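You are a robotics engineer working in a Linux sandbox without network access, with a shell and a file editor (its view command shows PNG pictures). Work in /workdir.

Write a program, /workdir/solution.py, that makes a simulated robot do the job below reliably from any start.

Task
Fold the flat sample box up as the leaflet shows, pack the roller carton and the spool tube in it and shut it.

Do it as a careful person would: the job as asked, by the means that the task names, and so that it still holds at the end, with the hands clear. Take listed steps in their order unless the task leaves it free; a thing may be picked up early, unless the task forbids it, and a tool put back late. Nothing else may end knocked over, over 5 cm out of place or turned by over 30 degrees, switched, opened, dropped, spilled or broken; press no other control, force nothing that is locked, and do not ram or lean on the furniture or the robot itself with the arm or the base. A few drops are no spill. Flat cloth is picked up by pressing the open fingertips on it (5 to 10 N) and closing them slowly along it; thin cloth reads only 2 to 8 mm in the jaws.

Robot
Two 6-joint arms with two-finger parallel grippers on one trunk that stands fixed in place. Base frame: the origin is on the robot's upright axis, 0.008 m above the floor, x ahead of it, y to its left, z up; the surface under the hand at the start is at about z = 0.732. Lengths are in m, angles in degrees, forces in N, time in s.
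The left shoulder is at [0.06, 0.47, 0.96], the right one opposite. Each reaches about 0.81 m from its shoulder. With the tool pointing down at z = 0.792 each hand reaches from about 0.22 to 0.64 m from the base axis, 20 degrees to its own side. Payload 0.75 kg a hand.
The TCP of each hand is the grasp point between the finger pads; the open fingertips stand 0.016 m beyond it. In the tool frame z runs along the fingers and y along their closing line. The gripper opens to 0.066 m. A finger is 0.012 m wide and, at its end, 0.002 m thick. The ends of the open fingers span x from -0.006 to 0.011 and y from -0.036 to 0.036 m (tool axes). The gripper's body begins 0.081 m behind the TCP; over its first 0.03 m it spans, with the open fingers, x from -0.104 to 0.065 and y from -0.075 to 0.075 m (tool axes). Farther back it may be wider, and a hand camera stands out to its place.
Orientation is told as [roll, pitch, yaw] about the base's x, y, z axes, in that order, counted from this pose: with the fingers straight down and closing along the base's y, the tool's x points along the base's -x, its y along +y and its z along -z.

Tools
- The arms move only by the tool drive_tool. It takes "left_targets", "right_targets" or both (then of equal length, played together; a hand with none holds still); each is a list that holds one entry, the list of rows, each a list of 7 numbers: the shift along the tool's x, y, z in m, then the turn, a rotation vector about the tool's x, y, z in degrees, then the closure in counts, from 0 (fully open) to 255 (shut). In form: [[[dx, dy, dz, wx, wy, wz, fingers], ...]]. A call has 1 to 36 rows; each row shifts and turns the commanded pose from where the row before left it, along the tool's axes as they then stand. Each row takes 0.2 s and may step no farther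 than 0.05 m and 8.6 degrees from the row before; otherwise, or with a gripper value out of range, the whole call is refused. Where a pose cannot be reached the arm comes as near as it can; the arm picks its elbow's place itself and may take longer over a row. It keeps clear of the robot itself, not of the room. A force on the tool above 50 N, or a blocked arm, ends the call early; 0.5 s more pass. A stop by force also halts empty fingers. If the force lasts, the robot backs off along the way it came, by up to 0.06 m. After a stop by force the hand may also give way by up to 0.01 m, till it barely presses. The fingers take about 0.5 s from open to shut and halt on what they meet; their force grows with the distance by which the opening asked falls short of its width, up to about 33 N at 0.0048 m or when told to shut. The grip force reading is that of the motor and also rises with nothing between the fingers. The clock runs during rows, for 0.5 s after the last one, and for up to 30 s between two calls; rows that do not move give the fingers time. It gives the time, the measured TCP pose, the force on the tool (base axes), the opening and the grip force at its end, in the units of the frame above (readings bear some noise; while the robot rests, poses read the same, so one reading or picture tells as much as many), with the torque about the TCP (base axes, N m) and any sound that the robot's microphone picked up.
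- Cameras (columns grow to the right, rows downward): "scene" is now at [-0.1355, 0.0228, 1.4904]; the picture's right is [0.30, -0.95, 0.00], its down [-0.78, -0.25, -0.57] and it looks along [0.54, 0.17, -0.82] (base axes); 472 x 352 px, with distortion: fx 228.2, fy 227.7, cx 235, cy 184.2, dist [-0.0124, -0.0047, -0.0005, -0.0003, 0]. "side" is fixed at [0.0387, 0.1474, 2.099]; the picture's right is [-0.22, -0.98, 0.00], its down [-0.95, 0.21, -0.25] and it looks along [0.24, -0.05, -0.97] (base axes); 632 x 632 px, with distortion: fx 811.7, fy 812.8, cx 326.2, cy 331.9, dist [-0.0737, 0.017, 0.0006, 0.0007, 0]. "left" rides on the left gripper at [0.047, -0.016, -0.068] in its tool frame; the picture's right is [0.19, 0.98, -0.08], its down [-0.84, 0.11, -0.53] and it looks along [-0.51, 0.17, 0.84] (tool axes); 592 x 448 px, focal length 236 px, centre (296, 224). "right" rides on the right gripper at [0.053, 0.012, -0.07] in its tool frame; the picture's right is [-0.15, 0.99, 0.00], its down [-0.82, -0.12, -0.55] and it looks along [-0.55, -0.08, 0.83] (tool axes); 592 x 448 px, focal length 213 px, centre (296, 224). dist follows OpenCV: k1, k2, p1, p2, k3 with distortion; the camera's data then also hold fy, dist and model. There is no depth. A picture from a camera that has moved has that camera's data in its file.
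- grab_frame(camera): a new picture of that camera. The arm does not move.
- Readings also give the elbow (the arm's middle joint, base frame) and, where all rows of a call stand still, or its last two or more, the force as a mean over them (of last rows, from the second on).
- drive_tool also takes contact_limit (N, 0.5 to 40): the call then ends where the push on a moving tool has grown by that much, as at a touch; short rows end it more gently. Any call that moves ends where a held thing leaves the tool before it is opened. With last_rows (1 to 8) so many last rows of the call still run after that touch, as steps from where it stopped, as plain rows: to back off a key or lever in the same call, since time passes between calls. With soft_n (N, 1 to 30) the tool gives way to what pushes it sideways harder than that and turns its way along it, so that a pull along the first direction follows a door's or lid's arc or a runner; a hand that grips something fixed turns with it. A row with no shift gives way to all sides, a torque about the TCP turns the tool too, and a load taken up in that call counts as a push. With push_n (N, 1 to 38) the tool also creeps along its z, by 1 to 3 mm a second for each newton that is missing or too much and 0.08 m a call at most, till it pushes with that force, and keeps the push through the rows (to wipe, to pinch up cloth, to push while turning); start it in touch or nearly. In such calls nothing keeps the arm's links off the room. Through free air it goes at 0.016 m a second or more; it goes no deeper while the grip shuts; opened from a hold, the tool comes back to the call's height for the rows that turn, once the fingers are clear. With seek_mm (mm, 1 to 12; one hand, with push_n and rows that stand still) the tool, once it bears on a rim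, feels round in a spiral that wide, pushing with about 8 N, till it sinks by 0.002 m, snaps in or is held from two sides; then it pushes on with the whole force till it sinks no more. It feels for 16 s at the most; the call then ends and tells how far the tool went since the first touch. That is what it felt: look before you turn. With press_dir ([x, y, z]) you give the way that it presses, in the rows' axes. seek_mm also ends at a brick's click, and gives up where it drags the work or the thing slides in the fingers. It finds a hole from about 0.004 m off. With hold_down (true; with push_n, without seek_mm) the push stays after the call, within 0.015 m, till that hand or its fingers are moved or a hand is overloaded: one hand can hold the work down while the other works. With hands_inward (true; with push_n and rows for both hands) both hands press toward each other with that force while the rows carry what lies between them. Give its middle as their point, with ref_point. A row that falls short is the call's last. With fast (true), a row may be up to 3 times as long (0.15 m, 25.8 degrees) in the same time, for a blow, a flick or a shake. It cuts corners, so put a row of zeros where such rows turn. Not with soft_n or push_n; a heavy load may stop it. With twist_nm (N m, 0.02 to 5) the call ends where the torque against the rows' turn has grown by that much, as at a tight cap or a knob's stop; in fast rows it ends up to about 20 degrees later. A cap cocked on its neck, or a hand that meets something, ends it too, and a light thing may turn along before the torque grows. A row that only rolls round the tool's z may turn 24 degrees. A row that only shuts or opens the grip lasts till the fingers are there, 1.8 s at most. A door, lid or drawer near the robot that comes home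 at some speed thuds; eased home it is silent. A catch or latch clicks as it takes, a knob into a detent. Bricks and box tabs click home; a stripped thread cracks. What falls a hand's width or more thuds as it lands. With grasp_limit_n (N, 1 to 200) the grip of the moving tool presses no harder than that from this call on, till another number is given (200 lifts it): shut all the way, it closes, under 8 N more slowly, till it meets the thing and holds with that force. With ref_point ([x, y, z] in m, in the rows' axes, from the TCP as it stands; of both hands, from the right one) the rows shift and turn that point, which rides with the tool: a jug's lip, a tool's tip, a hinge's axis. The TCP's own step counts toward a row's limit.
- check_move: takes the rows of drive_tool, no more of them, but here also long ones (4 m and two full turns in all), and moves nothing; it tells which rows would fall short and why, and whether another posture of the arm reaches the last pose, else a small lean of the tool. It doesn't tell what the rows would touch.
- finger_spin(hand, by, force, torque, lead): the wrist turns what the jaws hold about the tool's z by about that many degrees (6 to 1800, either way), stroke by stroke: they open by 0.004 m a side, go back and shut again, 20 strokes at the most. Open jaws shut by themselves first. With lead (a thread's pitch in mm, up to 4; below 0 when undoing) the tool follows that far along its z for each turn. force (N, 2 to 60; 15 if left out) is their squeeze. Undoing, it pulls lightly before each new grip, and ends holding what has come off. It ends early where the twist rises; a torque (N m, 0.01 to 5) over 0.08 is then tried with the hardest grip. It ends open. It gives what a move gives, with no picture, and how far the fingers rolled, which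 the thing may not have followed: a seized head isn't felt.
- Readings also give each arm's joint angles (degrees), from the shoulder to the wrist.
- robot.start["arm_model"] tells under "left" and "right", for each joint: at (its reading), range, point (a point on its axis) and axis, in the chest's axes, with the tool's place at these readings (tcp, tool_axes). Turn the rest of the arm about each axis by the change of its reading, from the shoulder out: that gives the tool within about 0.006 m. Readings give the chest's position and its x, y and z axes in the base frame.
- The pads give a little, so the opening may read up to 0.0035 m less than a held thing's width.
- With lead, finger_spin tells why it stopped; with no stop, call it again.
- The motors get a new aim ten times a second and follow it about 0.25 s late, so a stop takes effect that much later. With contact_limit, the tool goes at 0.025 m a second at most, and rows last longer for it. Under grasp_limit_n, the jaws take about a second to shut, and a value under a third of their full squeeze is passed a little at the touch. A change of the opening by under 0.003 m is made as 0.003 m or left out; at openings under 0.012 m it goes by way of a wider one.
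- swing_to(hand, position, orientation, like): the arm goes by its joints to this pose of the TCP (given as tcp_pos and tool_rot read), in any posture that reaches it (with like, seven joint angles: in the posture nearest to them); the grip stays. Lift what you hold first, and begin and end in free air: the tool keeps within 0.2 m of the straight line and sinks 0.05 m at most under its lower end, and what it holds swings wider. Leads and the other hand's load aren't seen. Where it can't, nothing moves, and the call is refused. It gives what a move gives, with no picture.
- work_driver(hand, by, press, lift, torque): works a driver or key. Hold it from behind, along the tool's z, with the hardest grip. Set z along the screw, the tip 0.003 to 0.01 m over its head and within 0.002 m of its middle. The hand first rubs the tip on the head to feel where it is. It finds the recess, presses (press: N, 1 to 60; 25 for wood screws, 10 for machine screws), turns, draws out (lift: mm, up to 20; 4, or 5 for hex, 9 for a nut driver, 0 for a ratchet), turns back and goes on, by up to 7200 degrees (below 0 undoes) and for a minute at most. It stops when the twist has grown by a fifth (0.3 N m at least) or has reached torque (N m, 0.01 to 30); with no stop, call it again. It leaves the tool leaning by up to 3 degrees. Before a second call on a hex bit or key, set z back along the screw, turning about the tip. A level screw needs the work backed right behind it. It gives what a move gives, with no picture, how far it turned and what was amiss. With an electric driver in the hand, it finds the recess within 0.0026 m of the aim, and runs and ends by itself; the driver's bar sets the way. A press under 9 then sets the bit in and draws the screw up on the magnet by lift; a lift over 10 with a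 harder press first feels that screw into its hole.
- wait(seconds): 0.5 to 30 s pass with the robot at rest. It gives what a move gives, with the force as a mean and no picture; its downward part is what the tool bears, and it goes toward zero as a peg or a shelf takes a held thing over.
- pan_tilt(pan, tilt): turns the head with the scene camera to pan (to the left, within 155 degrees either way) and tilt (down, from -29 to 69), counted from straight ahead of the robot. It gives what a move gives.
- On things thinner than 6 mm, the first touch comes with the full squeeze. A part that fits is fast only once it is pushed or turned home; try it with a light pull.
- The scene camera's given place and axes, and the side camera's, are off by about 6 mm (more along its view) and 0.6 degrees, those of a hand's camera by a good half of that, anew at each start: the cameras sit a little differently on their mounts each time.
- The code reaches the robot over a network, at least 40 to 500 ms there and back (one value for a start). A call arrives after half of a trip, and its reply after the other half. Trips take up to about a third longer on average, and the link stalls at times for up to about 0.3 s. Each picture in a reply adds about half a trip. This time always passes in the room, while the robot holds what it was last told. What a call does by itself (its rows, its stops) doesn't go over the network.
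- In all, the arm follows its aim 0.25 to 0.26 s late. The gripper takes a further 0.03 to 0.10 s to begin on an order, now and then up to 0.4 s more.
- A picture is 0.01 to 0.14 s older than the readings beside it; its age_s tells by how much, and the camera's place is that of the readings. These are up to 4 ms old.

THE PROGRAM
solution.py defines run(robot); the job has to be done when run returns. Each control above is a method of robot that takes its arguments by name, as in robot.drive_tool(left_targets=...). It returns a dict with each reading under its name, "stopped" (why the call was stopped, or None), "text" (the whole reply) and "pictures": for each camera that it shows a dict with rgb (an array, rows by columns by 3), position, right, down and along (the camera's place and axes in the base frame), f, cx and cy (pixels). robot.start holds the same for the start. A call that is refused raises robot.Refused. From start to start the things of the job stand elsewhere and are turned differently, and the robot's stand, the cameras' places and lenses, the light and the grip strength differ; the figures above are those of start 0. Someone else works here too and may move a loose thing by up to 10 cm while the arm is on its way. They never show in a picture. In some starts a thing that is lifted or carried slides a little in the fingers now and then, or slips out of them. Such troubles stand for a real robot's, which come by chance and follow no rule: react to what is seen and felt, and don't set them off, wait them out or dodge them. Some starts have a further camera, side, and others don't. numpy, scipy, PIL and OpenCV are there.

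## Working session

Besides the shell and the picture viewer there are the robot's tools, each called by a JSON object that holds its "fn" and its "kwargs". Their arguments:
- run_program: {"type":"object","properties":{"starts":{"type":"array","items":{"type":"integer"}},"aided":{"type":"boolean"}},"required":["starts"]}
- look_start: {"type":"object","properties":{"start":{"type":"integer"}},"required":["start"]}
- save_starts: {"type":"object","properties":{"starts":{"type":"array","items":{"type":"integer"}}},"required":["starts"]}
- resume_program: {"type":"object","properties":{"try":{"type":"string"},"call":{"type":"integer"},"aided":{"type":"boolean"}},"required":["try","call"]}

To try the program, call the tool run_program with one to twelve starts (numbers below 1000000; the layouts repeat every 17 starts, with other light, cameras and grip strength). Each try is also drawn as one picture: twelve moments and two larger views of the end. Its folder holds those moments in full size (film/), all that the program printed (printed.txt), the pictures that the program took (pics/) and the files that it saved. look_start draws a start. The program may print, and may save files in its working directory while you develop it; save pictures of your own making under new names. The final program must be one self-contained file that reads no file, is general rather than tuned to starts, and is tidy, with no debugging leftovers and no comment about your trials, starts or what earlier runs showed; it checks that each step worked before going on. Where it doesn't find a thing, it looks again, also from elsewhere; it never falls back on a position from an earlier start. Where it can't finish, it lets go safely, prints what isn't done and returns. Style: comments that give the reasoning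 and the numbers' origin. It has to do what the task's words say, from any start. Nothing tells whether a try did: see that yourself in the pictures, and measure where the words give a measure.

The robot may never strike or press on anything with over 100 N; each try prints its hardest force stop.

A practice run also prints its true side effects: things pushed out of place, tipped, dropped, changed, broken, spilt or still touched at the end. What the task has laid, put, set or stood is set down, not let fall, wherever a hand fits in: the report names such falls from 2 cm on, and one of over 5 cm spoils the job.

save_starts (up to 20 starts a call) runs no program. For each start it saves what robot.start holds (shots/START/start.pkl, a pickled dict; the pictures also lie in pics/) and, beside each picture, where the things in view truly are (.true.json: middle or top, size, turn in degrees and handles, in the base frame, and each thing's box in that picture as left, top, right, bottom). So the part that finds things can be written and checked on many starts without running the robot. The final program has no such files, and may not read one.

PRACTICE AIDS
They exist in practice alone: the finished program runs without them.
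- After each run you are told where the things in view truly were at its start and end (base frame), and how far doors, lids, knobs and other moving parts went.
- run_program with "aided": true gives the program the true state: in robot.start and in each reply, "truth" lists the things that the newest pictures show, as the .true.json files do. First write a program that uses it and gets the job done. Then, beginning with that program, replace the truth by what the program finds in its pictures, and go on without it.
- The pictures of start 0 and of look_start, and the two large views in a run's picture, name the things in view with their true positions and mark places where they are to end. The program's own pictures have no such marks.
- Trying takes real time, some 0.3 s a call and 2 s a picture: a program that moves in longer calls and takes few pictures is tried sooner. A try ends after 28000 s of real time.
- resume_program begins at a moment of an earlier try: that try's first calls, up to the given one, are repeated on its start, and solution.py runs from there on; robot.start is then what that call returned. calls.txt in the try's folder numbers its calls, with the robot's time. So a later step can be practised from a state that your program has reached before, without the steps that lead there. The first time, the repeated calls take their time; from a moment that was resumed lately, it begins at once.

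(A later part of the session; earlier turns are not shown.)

```bash
cd /workdir && cat src/f_fold.py
```

```text
# ---------------------------------------------------------------- folding

FLIPS = (1, -1)          # the two ways round in which a hand can take the same hold
HARD = 200               # the grip limit that lifts the limit
KEEPS = 0.58             # the share of a bend that a crease keeps, when it is held for some seconds
OVERBEND = 130           # a crease goes no farther than 135 degrees


def press(newtons):
    return (0, 0, -newtons)


class Folder(Planner):

    def shape(self, place=None, **degrees):
        """The panels' frames as they are, but for these creases and, if given, the box's pose."""
        angles = {**self.est.angles(), **{c: a * DEG for c, a in degrees.items()}}
        return folded(angles, *(place or self.est.box_pose()))

    def park(self, hand):
        side = 1 if hand == "left" else -1
        self.travel(hand, Pose([0.33, side * 0.33, self.bench() + 0.22], rz(-side * 20 * DEG) @ DOWN))

    def withdraw(self, hand, distance=0.05, opening=None):
        """Opens the fingers, if an opening is given, and draws them back along themselves."""
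        pose = self.aim(hand).but(opening=opening)
        self.move(0.06, grasp_limit_n=HARD, **{hand: [pose] * 3 + [pose.but(-distance * pose.axes[:, 2])]})

    def pinch(self, hand, pose, thickness=CARD):
        """Shuts the fingers; tells whether they have met card of this thickness."""
        self.move(0.05, rest=4, grasp_limit_n=HARD, **{hand: [pose, pose.but(opening=SHUT)]})
        return max(thickness - 3 * MM, 0.8 * MM) < self.est.opening[hand] < thickness + 2 * MM

    def slide(self, hand, place):
        """Takes the box, which this hand has hold of, along the bench to (x, y, yaw)."""
        i, pose = self.est.at["box"][[0, 1, 5]], self.aim(hand)
        middle, change = self.est.box_pose()[0], place - self.est.x[i]
        self.move(0.06, rest=1, **{hand: [
            Pose(middle + [x, y, 0] + rz(turn) @ (pose.tip - middle), rz(turn) @ pose.axes, pose.opening, pose.push)
            for x, y, turn in np.linspace(change / 4, change, 4)]})
        self.est.x[i] = place

    def lever(self, creases, width_mm):
        """One stroke at a panel that lies too flat for a finger to get under it. One finger pins
        the panel next to it, the other squeezes its cut edge, and the hand tilts inward, so no
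        net force shoves the light blank."""
        parent, at, out, _ = PANELS[creases[0]]
        hinge, angle = np.cross(out, EZ), sum(map(self.est.angle, creases))
        inset = 60 - width_mm
        span = (inset + width_mm * math.cos(angle * DEG) - 2) * MM

        def pose(flip, along, lean, tilt, width, height=0):
            axes = rot(tilt * DEG * hinge) @ rot(lean * DEG * out) @ aimed(-EZ, flip * out)
            height += 1.5 + 5 * abs(math.sin(lean * DEG))
            return on_panel(self.est.frames()[parent], at / MM - inset * out + along * hinge + height * EZ,
                            axes, width, -flip)

        def path(hand, top, *hold):
            return [(pose(*hold, tilt, OPEN if tilt < 0 else span),
                     self.shape(**{c: (angle + max(tilt, 0)) / len(creases) for c in creases}))
                    for tilt in (-3, top / 2, top)]
        hand, top, *hold = self.choose(
            "lever up the " + creases[-1],
            itertools.product(HANDS, (46, 40, 32), FLIPS, (-50, -25, 0, 25, 50), (0, -10, 10, -20, 20)),
            path, ("bottom", parent, *creases), dislike=lambda h, top, f, along, lean: (46 - top) / 30 + abs(along) / 500
            + abs(lean) / (40 if angle < 8 else 200) + 0.2 * (h != self.busy))
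        self.take_turn(hand)
        self.travel(hand, pose(*hold, -3, OPEN, 18 + width_mm * math.sin(angle * DEG)))
        self.look(hand)
        down, force = pose(*hold, -3, OPEN), press(22)
        self.move(0.04, **{hand: [down.but(5 * MM * EZ), down, down.but(push=press(11)), down.but(push=force)]})
        strokes = [pose(*hold, tilt, span - tilt * 0.12 * MM).but(opening=SHUT, push=force)
                   for tilt in [-3] * 6 + list(np.linspace(-3, top, 5))]
        self.move(0.05, rest=8, grasp_limit_n=11, **{hand: strokes})
        self.move(0.05, grasp_limit_n=HARD, **{hand: pose(*hold, top, OPEN, 5)})
        self.withdraw(hand)
        for crease in creases:
            self.est.expect(crease, 0.62 * ((angle + top + 5) / len(creases) - 13), 8)

    def take_turn(self, hand):
        if hand != self.busy:
            self.park(other(hand))
        self.busy = hand

    def take_side(self, side, hands, bend, partner=None, places=(-40, -20, 0, 20, 40)):
        """Squeezes a half-raised side upright between the fingers. Gives the hand and its pose
        for any angle of the side, or None for that if it has no hold."""
        _, at, out, _ = PANELS[side]

        def pose(flip, along, lean, angle, opening=SHUT):
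            axes = rz(lean * DEG) @ aimed(-out, flip * EZ)
            return on_panel(self.shape(**{side: angle})[side], at / MM + 16 * out + along * EY, axes, opening)

        def astride(*hold):
            outward = 0.024 * math.cos(self.est.angle(side) * DEG)
            return pose(*hold, 90, 0.024 + 1.8 * outward).but(self.est.box_pose()[1] @ out * outward - 0.6 * outward * EZ)
        hand, *hold = self.choose(
            "take a side", itertools.product(hands, FLIPS, places, (0, -10, 10, -20, 20, -30, 30)),
            lambda hand, *hold: [(astride(*hold), self.shape())] + [
                (pose(*hold, a, CARD), self.shape(**{side: a})) for a in (90, bend)], ("bottom", side), partner,
            lambda h, f, along, lean: abs(along) / 300 + abs(lean) / 300 + 0.2 * (h != self.busy))
        self.take_turn(hand)
        self.travel(hand, astride(*hold).but(0.055 * EZ))
        self.look(hand)
        self.move(0.05, **{hand: astride(*hold)})
        self.move(0.025, rest=3, **{hand: pose(*hold, 90)})
        return hand, functools.partial(pose, *hold) if 0.8 * MM < self.est.opening[hand] < 10 * MM else None

    def overbend_side(self, side, then_to):
        hand, pose = self.take_side(side, HANDS, OVERBEND)
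        if pose:
            self.move(0.05, **{hand: [pose(110), pose(OVERBEND)]})
            self.slide(hand, then_to)
            self.call("wait", seconds=5)
            self.move(0.05, **{hand: [pose(110), pose(95)]})
            self.est.expect(side, 75, 8)
        self.withdraw(hand, opening=0.05)

    def raise_side(self, side, then_to):
        for _ in range(8):
            if self.est.angle(side) < 27:
                self.lever([side], 48.2)
            else:
                self.overbend_side(side, then_to)
            self.look(self.busy)
            if self.est.angle(side) > 58:
                return
        raise Stuck("a side does not stay up")

    def hold_down(self, hand, places, newtons, partner=None):
        """Stands both open fingertips on the flat card at one of these places along its middle."""
        def pose(y, yaw, lean):
            return on_panel(self.est.frames()["bottom"], (0, y, 1.5 + 5 * abs(math.sin(lean * DEG))),
                            rz(yaw * DEG) @ ry(lean * DEG) @ DOWN, 0.04)
        flat = [n for n, (R, _) in self.est.frames().items() if R[2, 2] > 0.98]
        _, *hold = self.choose(
            "hold the box down", itertools.product([hand], places, range(0, 360, 15), (0, -15, 15, -25, 25, -35, 35)),
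            lambda _, *hold: [(pose(*hold), self.shape())], flat, partner,
            lambda _, y, yaw, lean: abs(lean) / 300 + places.index(y) / 10)
        down = pose(*hold)
        self.travel(hand, down.but(-0.06 * down.axes[:, 2]))
        self.move(0.05, **{hand: [down.but(5 * MM * EZ)] + [down.but(push=press(k * newtons)) for k in (0, 0.3, 0.6, 1)]})

    def bend(self, hand, panel, grips, degrees, stands=({},)):
        """Pinches a free panel by its faces and turns it about its crease. Each grip is a point
        of the flat blank (mm) and the heading in which the fingers come to it. To gain room,
        the hand may also move a crease below: a stand gives its first and last angle."""
        def shape(stand, share):
            spans = {**stand, panel: (None, degrees)}
            return self.shape(**{c: b + (1 - share) * ((a or self.est.angle(c)) - b) for c, (a, b) in spans.items()})

        def pose(flip, grip, frames, opening=SHUT):
            return on_panel(frames[panel], (*grip[:2], 0), aimed(rz(grip[2] * DEG) @ EX, flip * EZ), opening)

        def astride(flip, grip, stand, back):
            axes = pose(flip, grip, shape(stand, 0)).axes
            return Pose(pose(flip, grip, self.shape()).tip - back * axes[:, 2], axes, 0.03)

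        def path(_, flip, grip, stand):
            shapes = [shape(stand, share) for share in np.linspace(0, 1, 6)]
            return [(astride(flip, grip, stand, 0.04), self.shape())] + [(pose(flip, grip, s, CARD), s) for s in shapes]
        _, *hold, stand = self.choose("bend the " + panel, itertools.product([hand], FLIPS, grips, stands), path, (panel,),
                                      self.aim(other(hand)), lambda _, flip, grip, stand: 0.08 * stands.index(stand))
        self.travel(hand, astride(*hold, stand, 0.04))
        self.look(hand)
        self.move(0.05, **{hand: astride(*hold, stand, 0)})
        if self.pinch(hand, pose(*hold, shape(stand, 0))):
            self.move(0.06, **{hand: [pose(*hold, shape(stand, share)) for share in np.linspace(0, 1, 13)[1:]]})
            self.call("wait", seconds=6)
            eased = {c: (b, a or self.est.angle(c)) for c, (a, b) in stand.items()}
            eased[panel] = (degrees, KEEPS * degrees + 3)
            self.move(0.06, **{hand: [pose(*hold, self.shape(**{c: a + k * (b - a) for c, (a, b) in eased.items()}))
                                      for k in np.linspace(0.2, 1, 5)]})
            self.est.expect(panel, KEEPS * degrees, 8)
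        self.withdraw(hand, opening=0.024)
        self.look(hand)

    def fold_ears(self, hand, end):
        way = 1 if end == "front" else -1
        for s, tag in ((1, "+"), (-1, "-")):
            grips = [(s * 116, way * 105, (s > 0) * 180 + s * way * slant) for slant in (-10, 0, 15, 30)]
            self.bend(hand, end + " ear" + tag, grips, OVERBEND, ({}, {"side" + tag: (85, 85)}, {"side" + tag: (95, 88)}))

    def lift(self, hand, creases, stages, hold):
        """Puts one finger under the free edge of a chain of panels and raises it through
        the stages: each gives the creases' angles and the hand's tilt away from the box."""
        _, _, out, outline = PANELS[creases[-1]]
        way, edge = out[1], abs(outline[:, 1]).max() / MM
        length = edge - abs(PANELS[creases[0]][1][1]) / MM

        def pose(flip, x, heading, *stage):
            R, t = folded({c: a * DEG for c, a in zip(creases, stage)})[creases[-1]]
            # Until the panel is steeper than the finger, its edge rides on the finger's face.
            slope = max(sum(stage[:3]), 90 - stage[3]) * DEG
            rim = R @ [x, way * edge, -1.5] + t / MM
            point = rim - min(length / 10 + 6, (rim[2] - 0.5) / math.sin(slope)) * rx(way * slope) @ out
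            axes = rz(heading * DEG) @ rx(-way * stage[3] * DEG) @ aimed(-EZ, flip * EY)
            frame = self.est.frames()["bottom"]
            push = R[:, 2] * min(stage[0] / 8, 2.5 + 3.5 * (sum(stage[:3]) > 125)) - R @ out * max(3 - stage[0] / 15, 0)
            return on_panel(frame, point, axes, (length / 10 + 16) * MM, flip * way).but(push=frame[0] @ push * 100 / length)

        def first():
            return [*map(self.est.angle, creases), stages[0][3]]
        _, *grip = self.choose(
            "raise the " + creases[0], itertools.product([hand], FLIPS, (0, -40), (0, -20, 20, -40, 40)),
            lambda _, *grip: [(pose(*grip, *s), self.shape(**dict(zip(creases, s)))) for s in [first()] + stages[::-2][::-1]],
            ("bottom", *creases, creases[0] + " ear+", creases[0] + " ear-"),
            dislike=lambda _, flip, x, heading: abs(heading) / 100 + abs(x) / 200)
        outward = self.est.box_pose()[1] @ out
        self.travel(hand, pose(*grip, *first()).but((length / 10 + 15) * MM * outward + 0.02 * EZ))
        hold(pose(*grip, *stages[-1]))
        self.look(*HANDS)
        self.move(0.03, **{hand: [pose(*grip, *first()).but(k * (length / 10 + 12) * MM * outward) for k in (1, 0)]})
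        path = [pose(*grip, *s) for s in stages if s[0] > self.est.angle(creases[0])]
        for p in path: self.move(0.05, **{hand: p})
        self.move(0.05, rest=15, **{hand: path[-1]})
        self.move(0.06, **{hand: [pose(*grip, *s).but() for s in stages[::-1] if s[0] > 30]})
        self.withdraw(hand)
        for crease, angle in zip(creases, stages[-1]):
            self.est.expect(crease, max(self.est.angle(crease), 0.65 * (angle - 13)), 8)
        self.look(hand)

    def raise_front(self):
        stages = [(wall, roll / 2, roll / 2, tilt) for wall, roll, tilt in (
            (10, 22, 45), (20, 28, 45), (35, 32, 45), (50, 32, 45), (65, 32, 40), (80, 32, 35), (90, 35, 30),
            (90, 50, 25), (90, 70, 20), (90, 85, 15))]
        self.lift("left", ("front", "top", "inner"), stages, functools.partial(self.hold_down, "right", (-25, -35, -45), 25))
        self.withdraw("right", 0.07)

    def raise_back(self):
        hand = "right"

        def shape(back, lid, flap):
            return self.shape(back=back, lid=lid, flap=flap)

        def pose(flip, slant, back, lid, flap, pull=0, opening=SHUT):
            frames = shape(back, lid, flap)
            return on_panel(frames["flap"], (1.2 * slant, -278, 0), aimed(rz(slant * DEG) @ EY, flip * EZ),
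                            opening).but(push=-pull * frames["lid"][0][:, 1])

        def astride(*grip):
            back, lid, flap = map(self.est.angle, ("back", "lid", "flap"))
            steep = pose(*grip, back, lid, max(flap, 48 - back - lid), 0, 0.028)
            return Pose(pose(*grip, back, lid, flap).tip, steep.axes, 0.028).but(0.008 * grip[0] * steep.axes[:, 1])
        rise = [(0, 3, 48, 0), (5, 12, 38, 2), (15, 18, 28, 5), (30, 18, 20, 7), (45, 18, 15, 7), (60, 18, 10, 7),
                (75, 16, 5, 7), (92, 14, 3, 7)]
        fall = [(80, 12, 5, 2), (68, 10, 8, 0), (56, 8, 12, 0)]
        _, *grip = self.choose(
            "raise the back", itertools.product([hand], FLIPS, (0, -10, -20, -30, -40)),
            lambda _, *grip: [(astride(*grip), self.shape())] + [(pose(*grip, *s), shape(*s[:3])) for s in rise + fall],
            ("lid", "flap"), dislike=lambda _, flip, slant: abs(slant) / 200)
        self.hold_down("left", (-10, 10), 28, pose(*grip, *rise[-1]))
        self.travel(hand, astride(*grip).but(-0.04 * astride(*grip).axes[:, 2]))
        self.look(*HANDS)
        self.move(0.04, **{hand: astride(*grip)})
        if self.pinch(hand, pose(*grip, *rise[0])):
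            self.move(0.06, **{hand: [pose(*grip, *s) for s in rise]})
            self.call("wait", seconds=20)
            self.move(0.06, **{hand: [pose(*grip, *s) for s in fall]})
        self.withdraw(hand, opening=0.03)
        self.look(hand)

    def fold_wings(self):
        for s, tag in ((1, "+"), (-1, "-")):
            grips = [(s * 106, y, 90 + s * slant) for slant in (25, 35, 45, 60) for y in (-228, -205)]
            self.bend("right", "wing" + tag, grips, 105)
        checkpoint(self, 'wings')
        grips = [(1.1 * slant, -280, 90 + slant) for slant in (0, -20, -30, -40, -50)]
        self.bend("right", "flap", grips, 105, [{"back": (None, a)} for a in (50, 40, 30, 20, 12)])

    def on_inner_wall(self, wall, roll, axes, opening, finger, x=0):
        """One fingertip on the outside of the inner wall, 13 mm short of its edge, with the
        front wall at one angle and the two creases above it at another, taken together."""
        R, t = folded({"front": wall * DEG, "top": roll * DEG / 2, "inner": roll * DEG / 2})["inner"]
        point = R @ [x, 163, -1.5] + t / MM
        push = R[:, 2] * (1.5 + roll / 20) if roll <= 90 else (0, (roll - 90) / 25, -8)
        frame = self.est.frames()["bottom"]
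        return on_panel(frame, point, axes, opening, finger).but(push=frame[0] @ push)

    def roll_front(self):
        hand, x = "left", -47

        def pose(flip, wall, roll, heading, dip, lean, opening):
            """One finger on the inner wall; the other lies toward this heading, and dips."""
            closing = rz(heading * DEG) @ ry(dip * DEG) @ EX
            along = rot(lean * DEG * closing) @ rz(heading * DEG) @ ry(dip * DEG) @ -EZ
            if opening is None:
                opening = (86 + x) / math.cos(dip * DEG) * MM
            return self.on_inner_wall(wall, roll, aimed(along, flip * closing), opening, -flip, x)

        def stages():
            wall, roll = self.est.angle("front"), self.est.angle("top") + self.est.angle("inner")
            return [(wall - 8, roll - 8, 180, 25, 20, OPEN), ((wall + 88) / 2, (roll + 60) / 2, 180, 25, 20, OPEN),
                    (88, 60, 180, 25, 15, OPEN), (88, 72, 180, 25, 10, OPEN), (88, 80, 180, 25, 10, None), (88, 80, 180, 25, 10, None),
                    (88, 100, 180, 20, 5, None), (88, 120, 180, 12, 0, None), (88, 135, 180, 5, 0, None),
                    (88, 135, 180, 0, 0, OPEN), (88, 135, 150, -4, 0, OPEN), (88, 135, 120, -8, 0, OPEN), (88, 135, 90, -12, 0, OPEN),
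                    (90, 135, 90, -12, 0, 0.042), (90, 150, 90, -12, 0, 0.036)]
        first = pose(1, *stages()[-1])
        _, hold = self.take_side("side+", ["right"], 90, first, (-40, -20))
        if not hold:
            raise Stuck("no hold")
        self.slide("right", np.array([0.385, -0.01, 0]))
        self.move(0.05, right=hold(89).but(push=press(14)))
        _, flip = self.choose(
            "roll the front wall", itertools.product([hand], FLIPS),
            lambda _, flip: [(pose(flip, *s), self.shape(front=s[0], top=s[1] / 2, inner=s[1] / 2)) for s in stages()[::2]],
            ("bottom", "front", "top", "inner", "front ear+", "front ear-", "side-"), self.aim("right"))
        self.travel(hand, pose(flip, *stages()[0]).but(0.02 * EZ))
        self.look("right", hand)
        for s in stages():
            self.move(0.04, **{hand: pose(flip, *s)})
        home = pose(flip, 90, 180, 90, -12, 0, 0.017)
        self.move(0.02, rest=2, **{hand: home.but(opening=SHUT, push=press(3))})
        checkpoint(self, 'squeezed')
        self.move(0.02, right=hold(91).but(push=press(14)))
        self.move(0.02, rest=3, grasp_limit_n=12, **{hand: home.but(opening=SHUT, push=press(15))})
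        self.move(0.02, rest=3, **{hand: home.but(opening=SHUT, push=press(30))})
        self.move(0.02, rest=3, **{hand: home.but(opening=SHUT, push=press(45))})
        snap(self, 'right')
        self.move(0.02, rest=3, grasp_limit_n=8, **{hand: home.but(opening=SHUT, push=press(45))})
        self.move(0.02, rest=3, grasp_limit_n=5, **{hand: home.but(opening=SHUT, push=press(30))})
        snap(self, 'right')
        self.withdraw(hand, 0.06, 0.03)
        self.look("right", "left")
```

```bash
cd /workdir && cat dev/dbg.py dev/e7.py dev/e8.py dev/e9.py mk.sh o.sh show.py lib.py util.py
```

```text
def overlay(est, pic, text='', scale=1):
    im = np.clip(255 * (pic.rgb[..., ::-1] / 255) ** 0.75, 0, 255).astype(np.uint8).copy()
    which, agree, on_card = getattr(est, 'agreed', (np.zeros(0, int), [], []))
    uv = pic.project(est.outline(pic, est.frames(), which)[0])
    if pic.camera not in HANDS:
        c = pic.project(est.box_pose()[0] + [0, 0, .03]); r = 0.3 * pic.focal[0] / np.linalg.norm(pic.eye - est.box_pose()[0]); k = 296 / r
        im = cv2.warpAffine(im, np.array([[k, 0, 296 - k * c[0]], [0, k, 224 - k * c[1]]]), (592, 448), flags=cv2.INTER_CUBIC); uv = (uv - c) * k + [296, 224]
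    for q, a, c in zip(uv, agree, on_card):
        cv2.circle(im, tuple(np.round(q * 4).astype(int)), 4, ((255, 255, 0) if c else (0, 255, 0)) if a else ((255, 0, 255) if c else (0, 0, 255)), -1, cv2.LINE_AA, 2)
    if pic.camera in HANDS: im = im[::-1, ::-1].copy()
    cv2.putText(im, text, (4, 18), 0, 0.6, (0, 255, 255), 2)
    return im


import pickle, os, sys, traceback
class Dev:
    log = []; calls = 0; out = None; n = 0; keys = None
def say(*a):
    if Dev.out is None: Dev.out = open('out.txt', 'w')
    print(*a, file=Dev.out, flush=True)
def f1(v, k=1): return '[' + ' '.join('%.1f' % (x * k) for x in v) + ']'
SHORT = {'left side': 'side+', 'right side': 'side-', 'left front ear': 'front ear+', 'right front ear': 'front ear-', 'left back ear': 'back ear+', 'right back ear': 'back ear-', 'front wall': 'front', 'wall top': 'top', 'inner wall': 'inner', 'back wall': 'back', 'lid': 'lid', 'lid flap': 'flap', 'left lid wing': 'wing+', 'right lid wing': 'wing-'}
def true_angles(r): return {SHORT[t['name'][16:]]: t['now'] for t in r.get('truth', []) if 'now' in t}
def truth_line(r):
    b = [t for t in r.get('truth', []) if t['name'] == 'flat sample box']
    a = ' '.join('%s=%.0f' % (k.replace('ront ear', 'e').replace('ack ear', 'e'), v) for k, v in sorted(true_angles(r).items()) if abs(v) >= 1)
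    return ('box %s %.0f t%.0f ' % (f1(b[0]['centre'], 1000).replace('.0', ''), (b[0]['yaw'] + 360) % 360 - 180, b[0]['tilt']) if b else '') + a
if 'Rig' in globals():
    _call = Rig.call
    def call(self, tool, **kw):
        r = _call(self, tool, **kw); Dev.calls += 1
        Dev.log.append((Dev.calls, tool, {h: (a.command.copy(), a.wanted.copy(), a.way.copy()) for h, a in self.arms.items()}, r, pickle.dumps(self.est.__dict__) if tool == 'grab_frame' else None))
        if tool in ('drive_tool', 'swing_to', 'wait'):
            s = '%d %s t%.0f' % (Dev.calls, tool[:2], r['t'])
            for h in HANDS:
                if h + '_targets' in kw or kw.get('hand') == h:
                    o, R = self.est.box_pose()
                    s += ' %s b%s e%s F%s w%.1f' % (h[0].upper(), f1((self.tip(h) - o) @ R, 1000), f1((self.tip(h) - self.aim(h).tip) @ R, 1000), f1(r.get(h + '_mean force', r[h + '_force']) @ R), r[h + '_gripper_width'] * 1000)
            ex = {k: v for k, v in r.items() if v and not k.startswith(('left_', 'right_', 'left joints', 'right joints', 'chest', 'head')) and k not in ('t', 'text', 'truth', 'pictures') and not k.startswith('stopped in')}
            tl = truth_line(r)
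            ta = {k: round(v) for k, v in true_angles(r).items()}; old = Dev.keys or ('', {}); bx = tl[:tl.find(' ', tl.find(' t') + 1)] if tl.startswith('box') else ''
            ch = ' '.join('%s=%d' % (k.replace('ront ear', 'e').replace('ack ear', 'e'), v) for k, v in sorted(ta.items()) if abs(v - old[1].get(k, 0)) >= 2)
            say(s, bx if bx != old[0] else '', ch, ex or ''); Dev.keys = (bx, {**old[1], **{k: v for k, v in ta.items() if abs(v - old[1].get(k, 0)) >= 2}}); Dev.truth = {**getattr(Dev, 'truth', {}), **true_angles(r)}
        return r
    Rig.call = call
    _fit = Estimate.fit
    def fit(self, pic, *a, **k):
        f = _fit(self, pic, *a, **k)
        if Dev.calls:
            b = self.x[self.at['box']]
            say('   fit', pic.camera, '%.2f' % f, f1(b[:3], 1000), '%.1f' % (b[5] / DEG), ' '.join('%s=%.0f(%.0f)' % (c.replace('ront ear', 'e').replace('ack ear', 'e'), self.angle(c), v) for c, v in sorted(getattr(Dev, 'truth', {}).items()) if abs(self.angle(c) - v) > 3))
            cv2.imwrite('o%03d_%s.jpg' % (Dev.calls, pic.camera), overlay(self, pic, '%d %s' % (Dev.calls, pic.camera)))
        return f
    Estimate.fit = fit
def pack(o):
    if type(o).__name__ in CLASSES: return ('@', type(o).__name__, pack({k: v for k, v in o.__dict__.items() if k != 'robot'}))
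    if isinstance(o, dict): return {k: pack(v) for k, v in o.items()}
    if isinstance(o, list): return [pack(v) for v in o]
    return o
def unpack(o):
    if isinstance(o, tuple) and len(o) == 3 and isinstance(o[0], str) and o[0] == '@':
        x = object.__new__(globals()[o[1]]); x.__dict__.update(unpack(o[2])); return x
    if isinstance(o, dict): return {k: unpack(v) for k, v in o.items()}
    if isinstance(o, list): return [unpack(v) for v in o]
    return o
CLASSES = ('Rig', 'Arm', 'Pose', 'Estimate', 'Item', 'Bench')
def key_of(r): return '%s_%s' % ('_'.join('%.3f' % v for v in r['left_tcp_pos'] + r['right_tcp_pos']), r['t'])
def checkpoint(rig, name):
    r = rig.call('wait', seconds=0.5)
    os.makedirs('/workdir/ck', exist_ok=True)
    pickle.dump((np.array(r['left_tcp_pos'] + r['right_tcp_pos'] + [r['t'] / 1000]), Dev.calls, name, pack(rig)), open('/workdir/ck/%s_%d.pkl' % (os.path.basename(os.getcwd()), Dev.calls), 'wb'))
    say('CHECKPOINT', name, os.path.basename(os.getcwd()), Dev.calls)
def restore(robot):
    import glob
    r = robot.start
    if r['t'] == 0: return Rig(robot), None
    k = np.array(r['left_tcp_pos'] + r['right_tcp_pos'] + [r['t'] / 1000])
    best = min((pickle.load(open(f, 'rb')) for f in sorted(glob.glob('/workdir/ck/*.pkl'))[::-1]), key=lambda c: np.linalg.norm(c[0] - k))
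    rig = unpack(best[3]); rig.robot = robot; Dev.calls = best[1]; say('restored', best[1], best[2], np.linalg.norm(best[0] - k))
    return rig, best[2]
def snap(rig, *cams):
    for c in cams:
        pic = rig.picture(c); rig.est.agreed = (np.zeros(0, int), [], [])
        cv2.imwrite('o%03d_%s.jpg' % (Dev.calls, c), overlay(rig.est, pic, '%d %s' % (Dev.calls, c)))
def run(robot):
    rig, at = restore(robot)
    try: experiment(rig, at)
    except Exception as e: say(traceback.format_exc()[-60 if type(e).__name__ == "Stuck" else -900:]); print("EXC")
    finally: pickle.dump(Dev.log, open('log.pkl', 'wb'))
def tool(yaw=0, lean=0, toward=0):
    """fingers lean by `lean` deg toward azimuth `toward`; yaw as in tool_rot"""
    return rot(lean * DEG * np.array([math.sin(toward * DEG), -math.cos(toward * DEG), 0])) @ rz(yaw * DEG) @ DOWN
def park(h): return Pose([0.33, 0.36 if h == 'left' else -0.36, 0.95], tool())
def calibrate(rig):
    est = rig.est
    b = [t for t in rig.robot.start['truth'] if t['name'] == 'flat sample box'][0]
    est.x[est.at['box']] = [*b['centre'], 0, 0, wrap((b['yaw'] - 180) * DEG)]
    for h in HANDS: rig.swing(h, park(h))
    est.fit(rig.picture('scene')); est.fit(rig.picture('side'))
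    for h, s in (('right', -1), ('left', 1)):
        done = False
        for p, R in (([0.38, 0.05 * s, 0.93], tool(-30 * s)), ([0.43, 0.0, 0.83], tool(-80 * s, 25, -70 * s)), ([0.40, 0.0, 0.84], tool(20 * s, 45, -60 * s)), ([0.42, 0.1 * s, 0.86], tool(-120 * s, 20, -90 * s)), ([0.33, 0.02 * s, 0.85], tool(30 * s, 0))):
            rig.move(0.15, rest=2, **{h: Pose(p, R)}); pic = rig.picture(h)
            if not done: done = est.fit_fingers(pic); say('fingers', done, f1(est.x[est.at[h]][:3], 1000))
            est.fit(pic)
        say('mount', f1(est.x[est.at[h]][:3], 1000))
        rig.move(0.2, **{h: park(h)})
def at_box(rig, p, R, opening=None, finger=0, push=(0, 0, 0)):
    o, B = rig.est.box_pose(); R = B @ R
    return Pose(o + B @ (np.array(p) * MM) - R @ [3.4 * MM, finger * (opening or 0) / 2, 0], R, opening, B @ np.array(push, float))
def look(rig, *cams):
    for c in cams: rig.est.fit(rig.picture(c))
def sync(rig, *cams):
    """dev: take crease angles and rough box pose from the truth, then refine by pictures"""
    est = rig.est
    for k, v in true_angles(rig.reply).items(): est.expect(k, v, 2)
    b = [t for t in rig.reply['truth'] if t['name'] == 'flat sample box']
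    if b:
        i = est.at['box']; est.x[i[:2]] = np.array(b[0]['centre'][:2]) - [.002, .001]; est.x[i[5]] = wrap((b[0]['yaw'] - 180) * DEG)
    est.loosen_box(2, 1); look(rig, *cams)
if 'Folder' in globals():
    def _look(self, *cams): sync(self, *cams)
    if not hasattr(Folder, 'look'): Folder.look = _look
    Arm.lost = False; Folder.busy = 'left'; Folder.obstacles = {}
    _choose = Planner.choose
    def choose(self, what, options, path_of, touched=(), partner=None, dislike=None, limit=2.5):
        import time; t0 = time.process_time(); options = list(options)
        try: o = _choose(self, what, options, path_of, touched, partner, dislike, limit); bad = None
        except Stuck as e: o = _choose(self, what, options, path_of, touched, partner, dislike, 1e12); bad = e
        m = {}
        for p, f in path_of(*o):
            for n, v in self.margins(o[0], p, f, touched, partner): m[n] = min(m.get(n, 99), v)
        low = {n: round(v) for n, v in m.items() if v < 20}
        if not what.startswith('move the') or min(m.values()) < 5: say('  plan', what, tuple(x if isinstance(x, (str, tuple, dict, type(None))) else round(float(x), 3) for x in o), low, '%.1fs' % (time.process_time() - t0))
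        if bad: raise bad
        return o
    Planner.choose = choose
    CLASSES += ('Folder', 'Job')
    _restore = restore
    def restore(robot):
        cls = globals().get('Job', Folder)
        if robot.start['t'] == 0: return cls(robot), None
        rig, at = _restore(robot); rig.__class__ = cls
        return rig, at
def experiment(rig, at):
    est = rig.est
    if at == 'ready':
        rig.raise_side('side+', np.array([.385, 0.0, 0]))
        rig.raise_side('side-', np.array([.355, 0, 0])); checkpoint(rig, 'sides'); at = 'sides'
    if at == 'sides':
        rig.hold_down('left', (150, 140), 12); rig.fold_ears('right', 'back'); rig.withdraw('left')
        rig.hold_down('right', (-190, -220), 12); rig.fold_ears('left', 'front'); rig.withdraw('right')
        checkpoint(rig, 'ears'); at = 'ears'
    if at == 'ears':
        rig.busy = 'left'; rig.lever(['top', 'inner'], 53); rig.look('left'); checkpoint(rig, 'levered')
    rig.roll_front(); checkpoint(rig, 'front')
def experiment(rig, at):
    est = rig.est
    if at == 'levered':
        rig.raise_front(); checkpoint(rig, 'raised'); at = 'raised'
    if at == 'raised':
        rig.roll_front(); checkpoint(rig, 'rolled')
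def experiment(rig, at):
    est = rig.est
    if at == 'rolled':
        rig.withdraw('right', 0.06, 0.03); rig.park('right')
        p = at_box(rig, (0, 70.8, 50), tool(-90), 0.05)
        rig.travel('left', p.but(0.02 * EZ)); rig.look('left'); p = at_box(rig, (0, 70.8, 50), tool(-90), 0.05)
        rig.move(0.03, rest=10, left=[p, p.but(push=press(15)), p.but(push=press(35))])
        rig.withdraw('left'); rig.busy = 'left'; checkpoint(rig, 'front')
        rig.lever(["flap"], 39.7); rig.look(rig.busy); checkpoint(rig, 'flap1'); at = 'flap1'
    if at == 'flap1':
        rig.raise_back(); checkpoint(rig, 'back'); at = 'back'
    if at == 'back':
        rig.fold_wings(); checkpoint(rig, 'flap')
#!/bin/bash
cd /workdir; cat src/*.py dev/dbg.py dev/$1.py > solution.py; python3 -m py_compile solution.py
#!/bin/bash
# o.sh [from-call] [to-call] [run]: full lines only within the range, outside it only events
cd /workdir; python3 - "$@" <<'P'
import sys,glob,re
a=sys.argv[1:]; lo=int(a[0]) if a else 10**6; hi=int(a[1]) if len(a)>1 else 10**6
d=sorted(glob.glob('runs/'+(a[2] if len(a)>2 else '')+'*'))[-1]; n=0; buf=''
for l in open(d+'/out.txt'):
    l=l.rstrip(); m=re.match(r'(\d+) (dr|sw|wa) t\d+',l)
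    if m: n=int(m[1])
    if lo<=n<=hi: print(buf,end='\n' if buf else ''); buf=''; print(l[:260]); continue
    if m:
        r=re.sub(r' [LR] b\[.*?\] e\[.*?\] F\[.*?\] w[-\d.]+|box \[.*?\] -?\d+ t\d+','',l[m.end():]).strip()
        if r: buf+=' %d:%s'%(n,r[:170])
    elif l.startswith('   fit'):
        if '(' in l or float(l.split()[2])<.6: buf+=' <'+' '.join(l.split()[1:3]+l.split()[7:])+'>'
    else: print(buf,end='\n' if buf else ''); buf=''; print(l[:200])
print(buf)
P
import sys,glob,cv2
from util import sheet
d=sorted(glob.glob('/workdir/runs/'+(sys.argv[1] if len(sys.argv)>1 and sys.argv[1]!='-' else '')+'*'))[-1]
fs=sorted(glob.glob(d+'/o*.jpg'))
if len(sys.argv)>2:
    sel=[]
    for a in sys.argv[2:]:
        lo,hi=(list(map(int,a.split('-')))*2)[:2]; sel+=[f for f in fs if lo<=int(f.split('/o')[-1].split('_')[0])<=hi]
    fs=sel
n=len(fs); print(d,n); sheet([cv2.imread(f) for f in fs],'/workdir/v/a.png',*((n,592) if n<3 else (2,592) if n==4 else (3,480) if n<=9 else (4,400)))
import glob,pickle,sys,json,time
from util import truth,start,sheet,gam
for f in sorted(glob.glob('/workdir/src/*.py'))+['/workdir/dev/dbg.py']: exec(compile(open(f).read(),f,'exec'))
np.set_printoptions(suppress=True,precision=1,linewidth=200)
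import pickle,json,glob,sys
import numpy as np, cv2
def truth(i):
    th={}
    for f in glob.glob(f'shots/{i}/pics/*.true.json'):
        for t in json.load(open(f))['things']:
            t.pop('box',None); th[t['name']]=t
    return th
def start(i): return pickle.load(open(f'shots/{i}/start.pkl','rb'))
def project(p,P):
    P=np.asarray(P,float); d=P-np.asarray(p['position'])
    z=d@np.asarray(p['along']); x=d@np.asarray(p['right'])/z; y=d@np.asarray(p['down'])/z
    if 'dist' in p:
        k1,k2,p1,p2,k3=p['dist']; r2=x*x+y*y; k=1+k1*r2+k2*r2*r2+k3*r2**3
        x,y=x*k+2*p1*x*y+p2*(r2+2*x*x), y*k+p1*(r2+2*y*y)+2*p2*x*y
    return np.stack([p['f']*x+p['cx'],p.get('fy',p['f'])*y+p['cy']],-1)
def sheet(ims,path,cols=3,w=592):
    out=[]
    for im in ims:
        h=int(w*448/592); s=min(w/im.shape[1],h/im.shape[0]); r=cv2.resize(im,None,fx=s,fy=s,interpolation=cv2.INTER_AREA if s<1 else cv2.INTER_CUBIC)
        c=np.zeros((h,w,3),np.uint8); c[:min(h,r.shape[0]),:min(w,r.shape[1])]=r[:h,:w]; out.append(c)
    while len(out)%cols: out.append(np.zeros_like(out[0]))
    cv2.imwrite(path,np.vstack([np.hstack(out[i:i+cols]) for i in range(0,len(out),cols)]))
def gam(im,g=0.6): return (255*(im/255.)**g).astype(np.uint8)
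```

```bash
cd /workdir && ls runs ck runs/026_start15 runs/026_start15/film && tail -20 runs/026_start15/out.txt
```

```text
ck:
005_start15_27.pkl
006_start15_34.pkl
007_start15_40.pkl
008_start15_59.pkl
009_start15_59.pkl
010_start15_60.pkl
011_start15_49.pkl
011_start15_66.pkl
012_start15_49.pkl
012_start15_66.pkl
013_start15_112.pkl
014_start15_148.pkl
016_start15_148.pkl
016_start15_47.pkl
016_start15_98.pkl
017_start15_113.pkl
018_start15_156.pkl
018_start15_164.pkl
018_start15_196.pkl
019_start15_178.pkl
019_start15_215.pkl
020_start15_211.pkl
021_start15_205.pkl
021_start15_217.pkl
022_start15_244.pkl
023_start15_266.pkl
024_start15_266.pkl
025_start15_224.pkl
025_start15_233.pkl
025_start15_260.pkl
026_start15_247.pkl
026_start15_266.pkl
026_start15_276.pkl

runs:
002_start16
003_start14
003_start16
005_start15
006_start15
007_start15
008_start15
009_start15
010_start15
011_start15
012_start15
013_start15
014_start15
015_start15
016_start15
017_start15
018_start15
019_start15
020_start15
021_start15
022_start15
023_start15
024_start15
025_start15
026_start15

runs/026_start15:
calls.txt
film
film.png
log.pkl
o238_left.jpg
o239_right.jpg
o246_right.jpg
o249_right.jpg
o256_right.jpg
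o258_right.jpg
o265_right.jpg
o268_right.jpg
o275_right.jpg
out.txt
pics
printed.txt
solution.py

runs/026_start15/film:
00_506s.png
01_534s.png
02_534s.png
03_562s.png
04_562s.png
05_595s.png
06_595s.png
07_627s.png
08_627s.png
09_664s.png
10_664s.png
11_687s.png
260 dr t640 R b[-110.7 -172.7 114.7] e[-1.9 0.5 -0.2] F[-1.3 -2.5 1.7] w2.0   
261 dr t645 R b[-74.9 -151.3 131.1] e[-0.2 1.5 0.0] F[-0.5 -0.2 -2.2] w2.0  wing-=103 
262 wa t652   
263 dr t654 R b[-94.8 -153.7 129.0] e[-1.2 0.6 -1.0] F[1.0 2.8 0.1] w2.0  back=42 be+=85 be-=85 lid=10 wing-=64 
264 dr t657 R b[-106.6 -160.1 175.2] e[-0.3 -0.5 -2.8] F[0.0 -0.2 -2.1] w23.8  lid=7 wing-=60 
   fit right 0.86 [385.9 6.7 750.3] -1.0 
266 wa t658   
CHECKPOINT wings 026_start15 266
  plan bend the flap ('right', 1.0, (0.0, -280, 90), {'back': (None, 20)}) {} 0.2s
267 dr t664 R b[1.2 -228.3 189.0] e[-2.2 -0.8 -0.2] F[0.4 0.1 1.3] w30.0   
   fit right 0.83 [386.5 6.3 750.2] -0.8 
269 dr t666 R b[3.2 -212.1 153.1] e[-0.2 -2.6 -0.5] F[1.1 0.0 1.8] w30.0   
270 dr t668 R b[3.0 -212.7 151.9] e[-0.4 -3.2 -1.7] F[-0.7 -0.9 -0.0] w2.0  flap=18 
271 dr t674 R b[1.6 -229.7 92.9] e[-1.8 -0.0 -0.1] F[-1.1 -2.0 0.5] w2.0 box [388 8 751] -1 t0 back=20 be+=80 be-=80 flap=104 
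272 wa t680   
273 dr t683 R b[1.6 -193.5 153.8] e[-1.8 0.2 -0.1] F[-1.6 -0.7 -0.3] w2.0  back=40 be+=85 be-=85 flap=64 
274 dr t686 R b[2.6 -175.5 200.6] e[-0.8 -0.8 0.5] F[-3.3 -4.4 -1.6] w23.8  back=37 flap=60 
   fit right 0.96 [385.1 6.5 750.2] -0.9 
276 wa t687   
CHECKPOINT flap 026_start15 276
```

View /workdir/runs/026_start15/film.png

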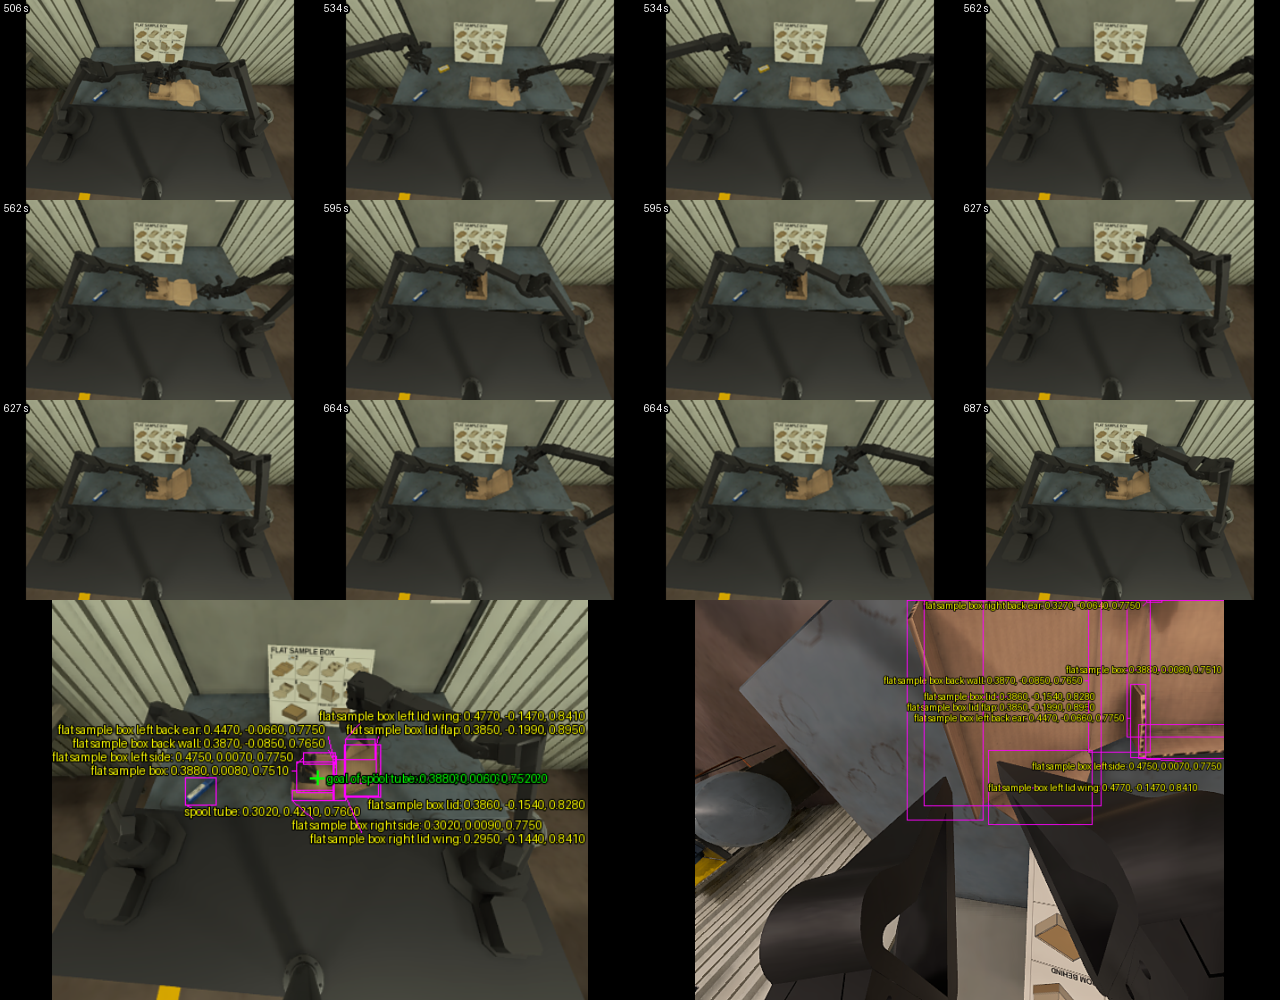

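```bash
cd /workdir && cat runs/026_start15/printed.txt; python3 - <<'E'
import pickle
L=pickle.load(open('runs/026_start15/log.pkl','rb'))
r=L[-1][3]
for t in r['truth']: print(t)
E
```

```text
{'name': 'flat sample box', 'centre': [0.388, 0.008, 0.751], 'size': [0.173, 0.148, 0.003], 'yaw': 179.0, 'tilt': 0, 'foot_top_z': [0.749, 0.752]}
{'name': 'roller carton', 'centre': [0.578, 0.303, 0.759], 'size': [0.09, 0.046, 0.02], 'yaw': -54.0, 'tilt': 0, 'foot_top_z': [0.749, 0.769]}
{'name': 'flat sample box inside', 'top': [0.388, 0.006, 0.752], 'size': [0.146, 0.111], 'yaw': 179.0}
{'name': 'spool tube', 'centre': [0.302, 0.421, 0.76], 'size': [0.12, 0.024, 0.022], 'yaw': -32.0, 'tilt': 0, 'foot_top_z': [0.749, 0.771]}
{'name': 'flat sample box inner wall', 'centre': [0.389, 0.075, 0.775], 'handles': [[0.389, 0.075, 0.76]], 'moves': 'turns', 'axis': [1.0, -0.02, 0.0], 'pivot': [0.389, 0.076, 0.799], 'now': 89.5, 'shut_open': [90.0, 0.0]}
{'name': 'flat sample box front wall', 'centre': [0.39, 0.082, 0.775], 'moves': 'turns', 'axis': [1.0, -0.02, 0.0], 'pivot': [0.39, 0.082, 0.751], 'now': 89.4, 'shut_open': [90.0, 0.0]}
{'name': 'flat sample box wall top', 'centre': [0.39, 0.079, 0.799], 'moves': 'turns', 'axis': [1.0, -0.02, 0.0], 'pivot': [0.39, 0.083, 0.799], 'now': 89.7, 'shut_open': [90.0, 0.0]}
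{'name': 'flat sample box lid flap', 'centre': [0.385, -0.199, 0.895], 'handles': [[0.385, -0.196, 0.907]], 'moves': 'turns', 'axis': [-1.0, 0.02, 0.0], 'pivot': [0.385, -0.204, 0.876], 'now': 60.3, 'shut_open': [90.0, 0.0]}
{'name': 'flat sample box left side', 'centre': [0.475, 0.007, 0.775], 'moves': 'turns', 'axis': [-0.02, -1.0, 0.0], 'pivot': [0.475, 0.007, 0.751], 'now': 89.1, 'shut_open': [90.0, 0.0]}
{'name': 'flat sample box right side', 'centre': [0.302, 0.009, 0.775], 'moves': 'turns', 'axis': [0.02, 1.0, 0.0], 'pivot': [0.302, 0.009, 0.751], 'now': 89.1, 'shut_open': [90.0, 0.0]}
{'name': 'flat sample box back wall', 'centre': [0.387, -0.085, 0.765], 'moves': 'turns', 'axis': [-1.0, 0.02, 0.0], 'pivot': [0.387, -0.066, 0.751], 'now': 36.8, 'shut_open': [90.0, 0.0]}
{'name': 'flat sample box left back ear', 'centre': [0.447, -0.066, 0.775], 'handles': [[0.427, -0.068, 0.766]], 'moves': 'turns', 'axis': [-0.01, 0.0, -1.0], 'pivot': [0.474, -0.064, 0.776], 'now': 84.6, 'shut_open': [90.0, 0.0]}
{'name': 'flat sample box right back ear', 'centre': [0.327, -0.064, 0.775], 'handles': [[0.348, -0.067, 0.771]], 'moves': 'turns', 'axis': [-0.02, 0.0, 1.0], 'pivot': [0.3, -0.061, 0.776], 'now': 84.6, 'shut_open': [90.0, 0.0]}
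{'name': 'flat sample box lid', 'centre': [0.386, -0.154, 0.828], 'moves': 'turns', 'axis': [-1.0, 0.02, 0.0], 'pivot': [0.387, -0.105, 0.779], 'now': 7.4, 'shut_open': [90.0, 0.0]}
{'name': 'flat sample box left lid wing', 'centre': [0.477, -0.147, 0.841], 'handles': [[0.484, -0.147, 0.857]], 'moves': 'turns', 'axis': [-0.01, -0.72, 0.7], 'pivot': [0.468, -0.156, 0.828], 'now': 59.6, 'shut_open': [90.0, 0.0]}
{'name': 'flat sample box right lid wing', 'centre': [0.295, -0.144, 0.841], 'handles': [[0.288, -0.144, 0.857]], 'moves': 'turns', 'axis': [0.01, 0.72, -0.7], 'pivot': [0.304, -0.153, 0.828], 'now': 59.4, 'shut_open': [90.0, 0.0]}
```

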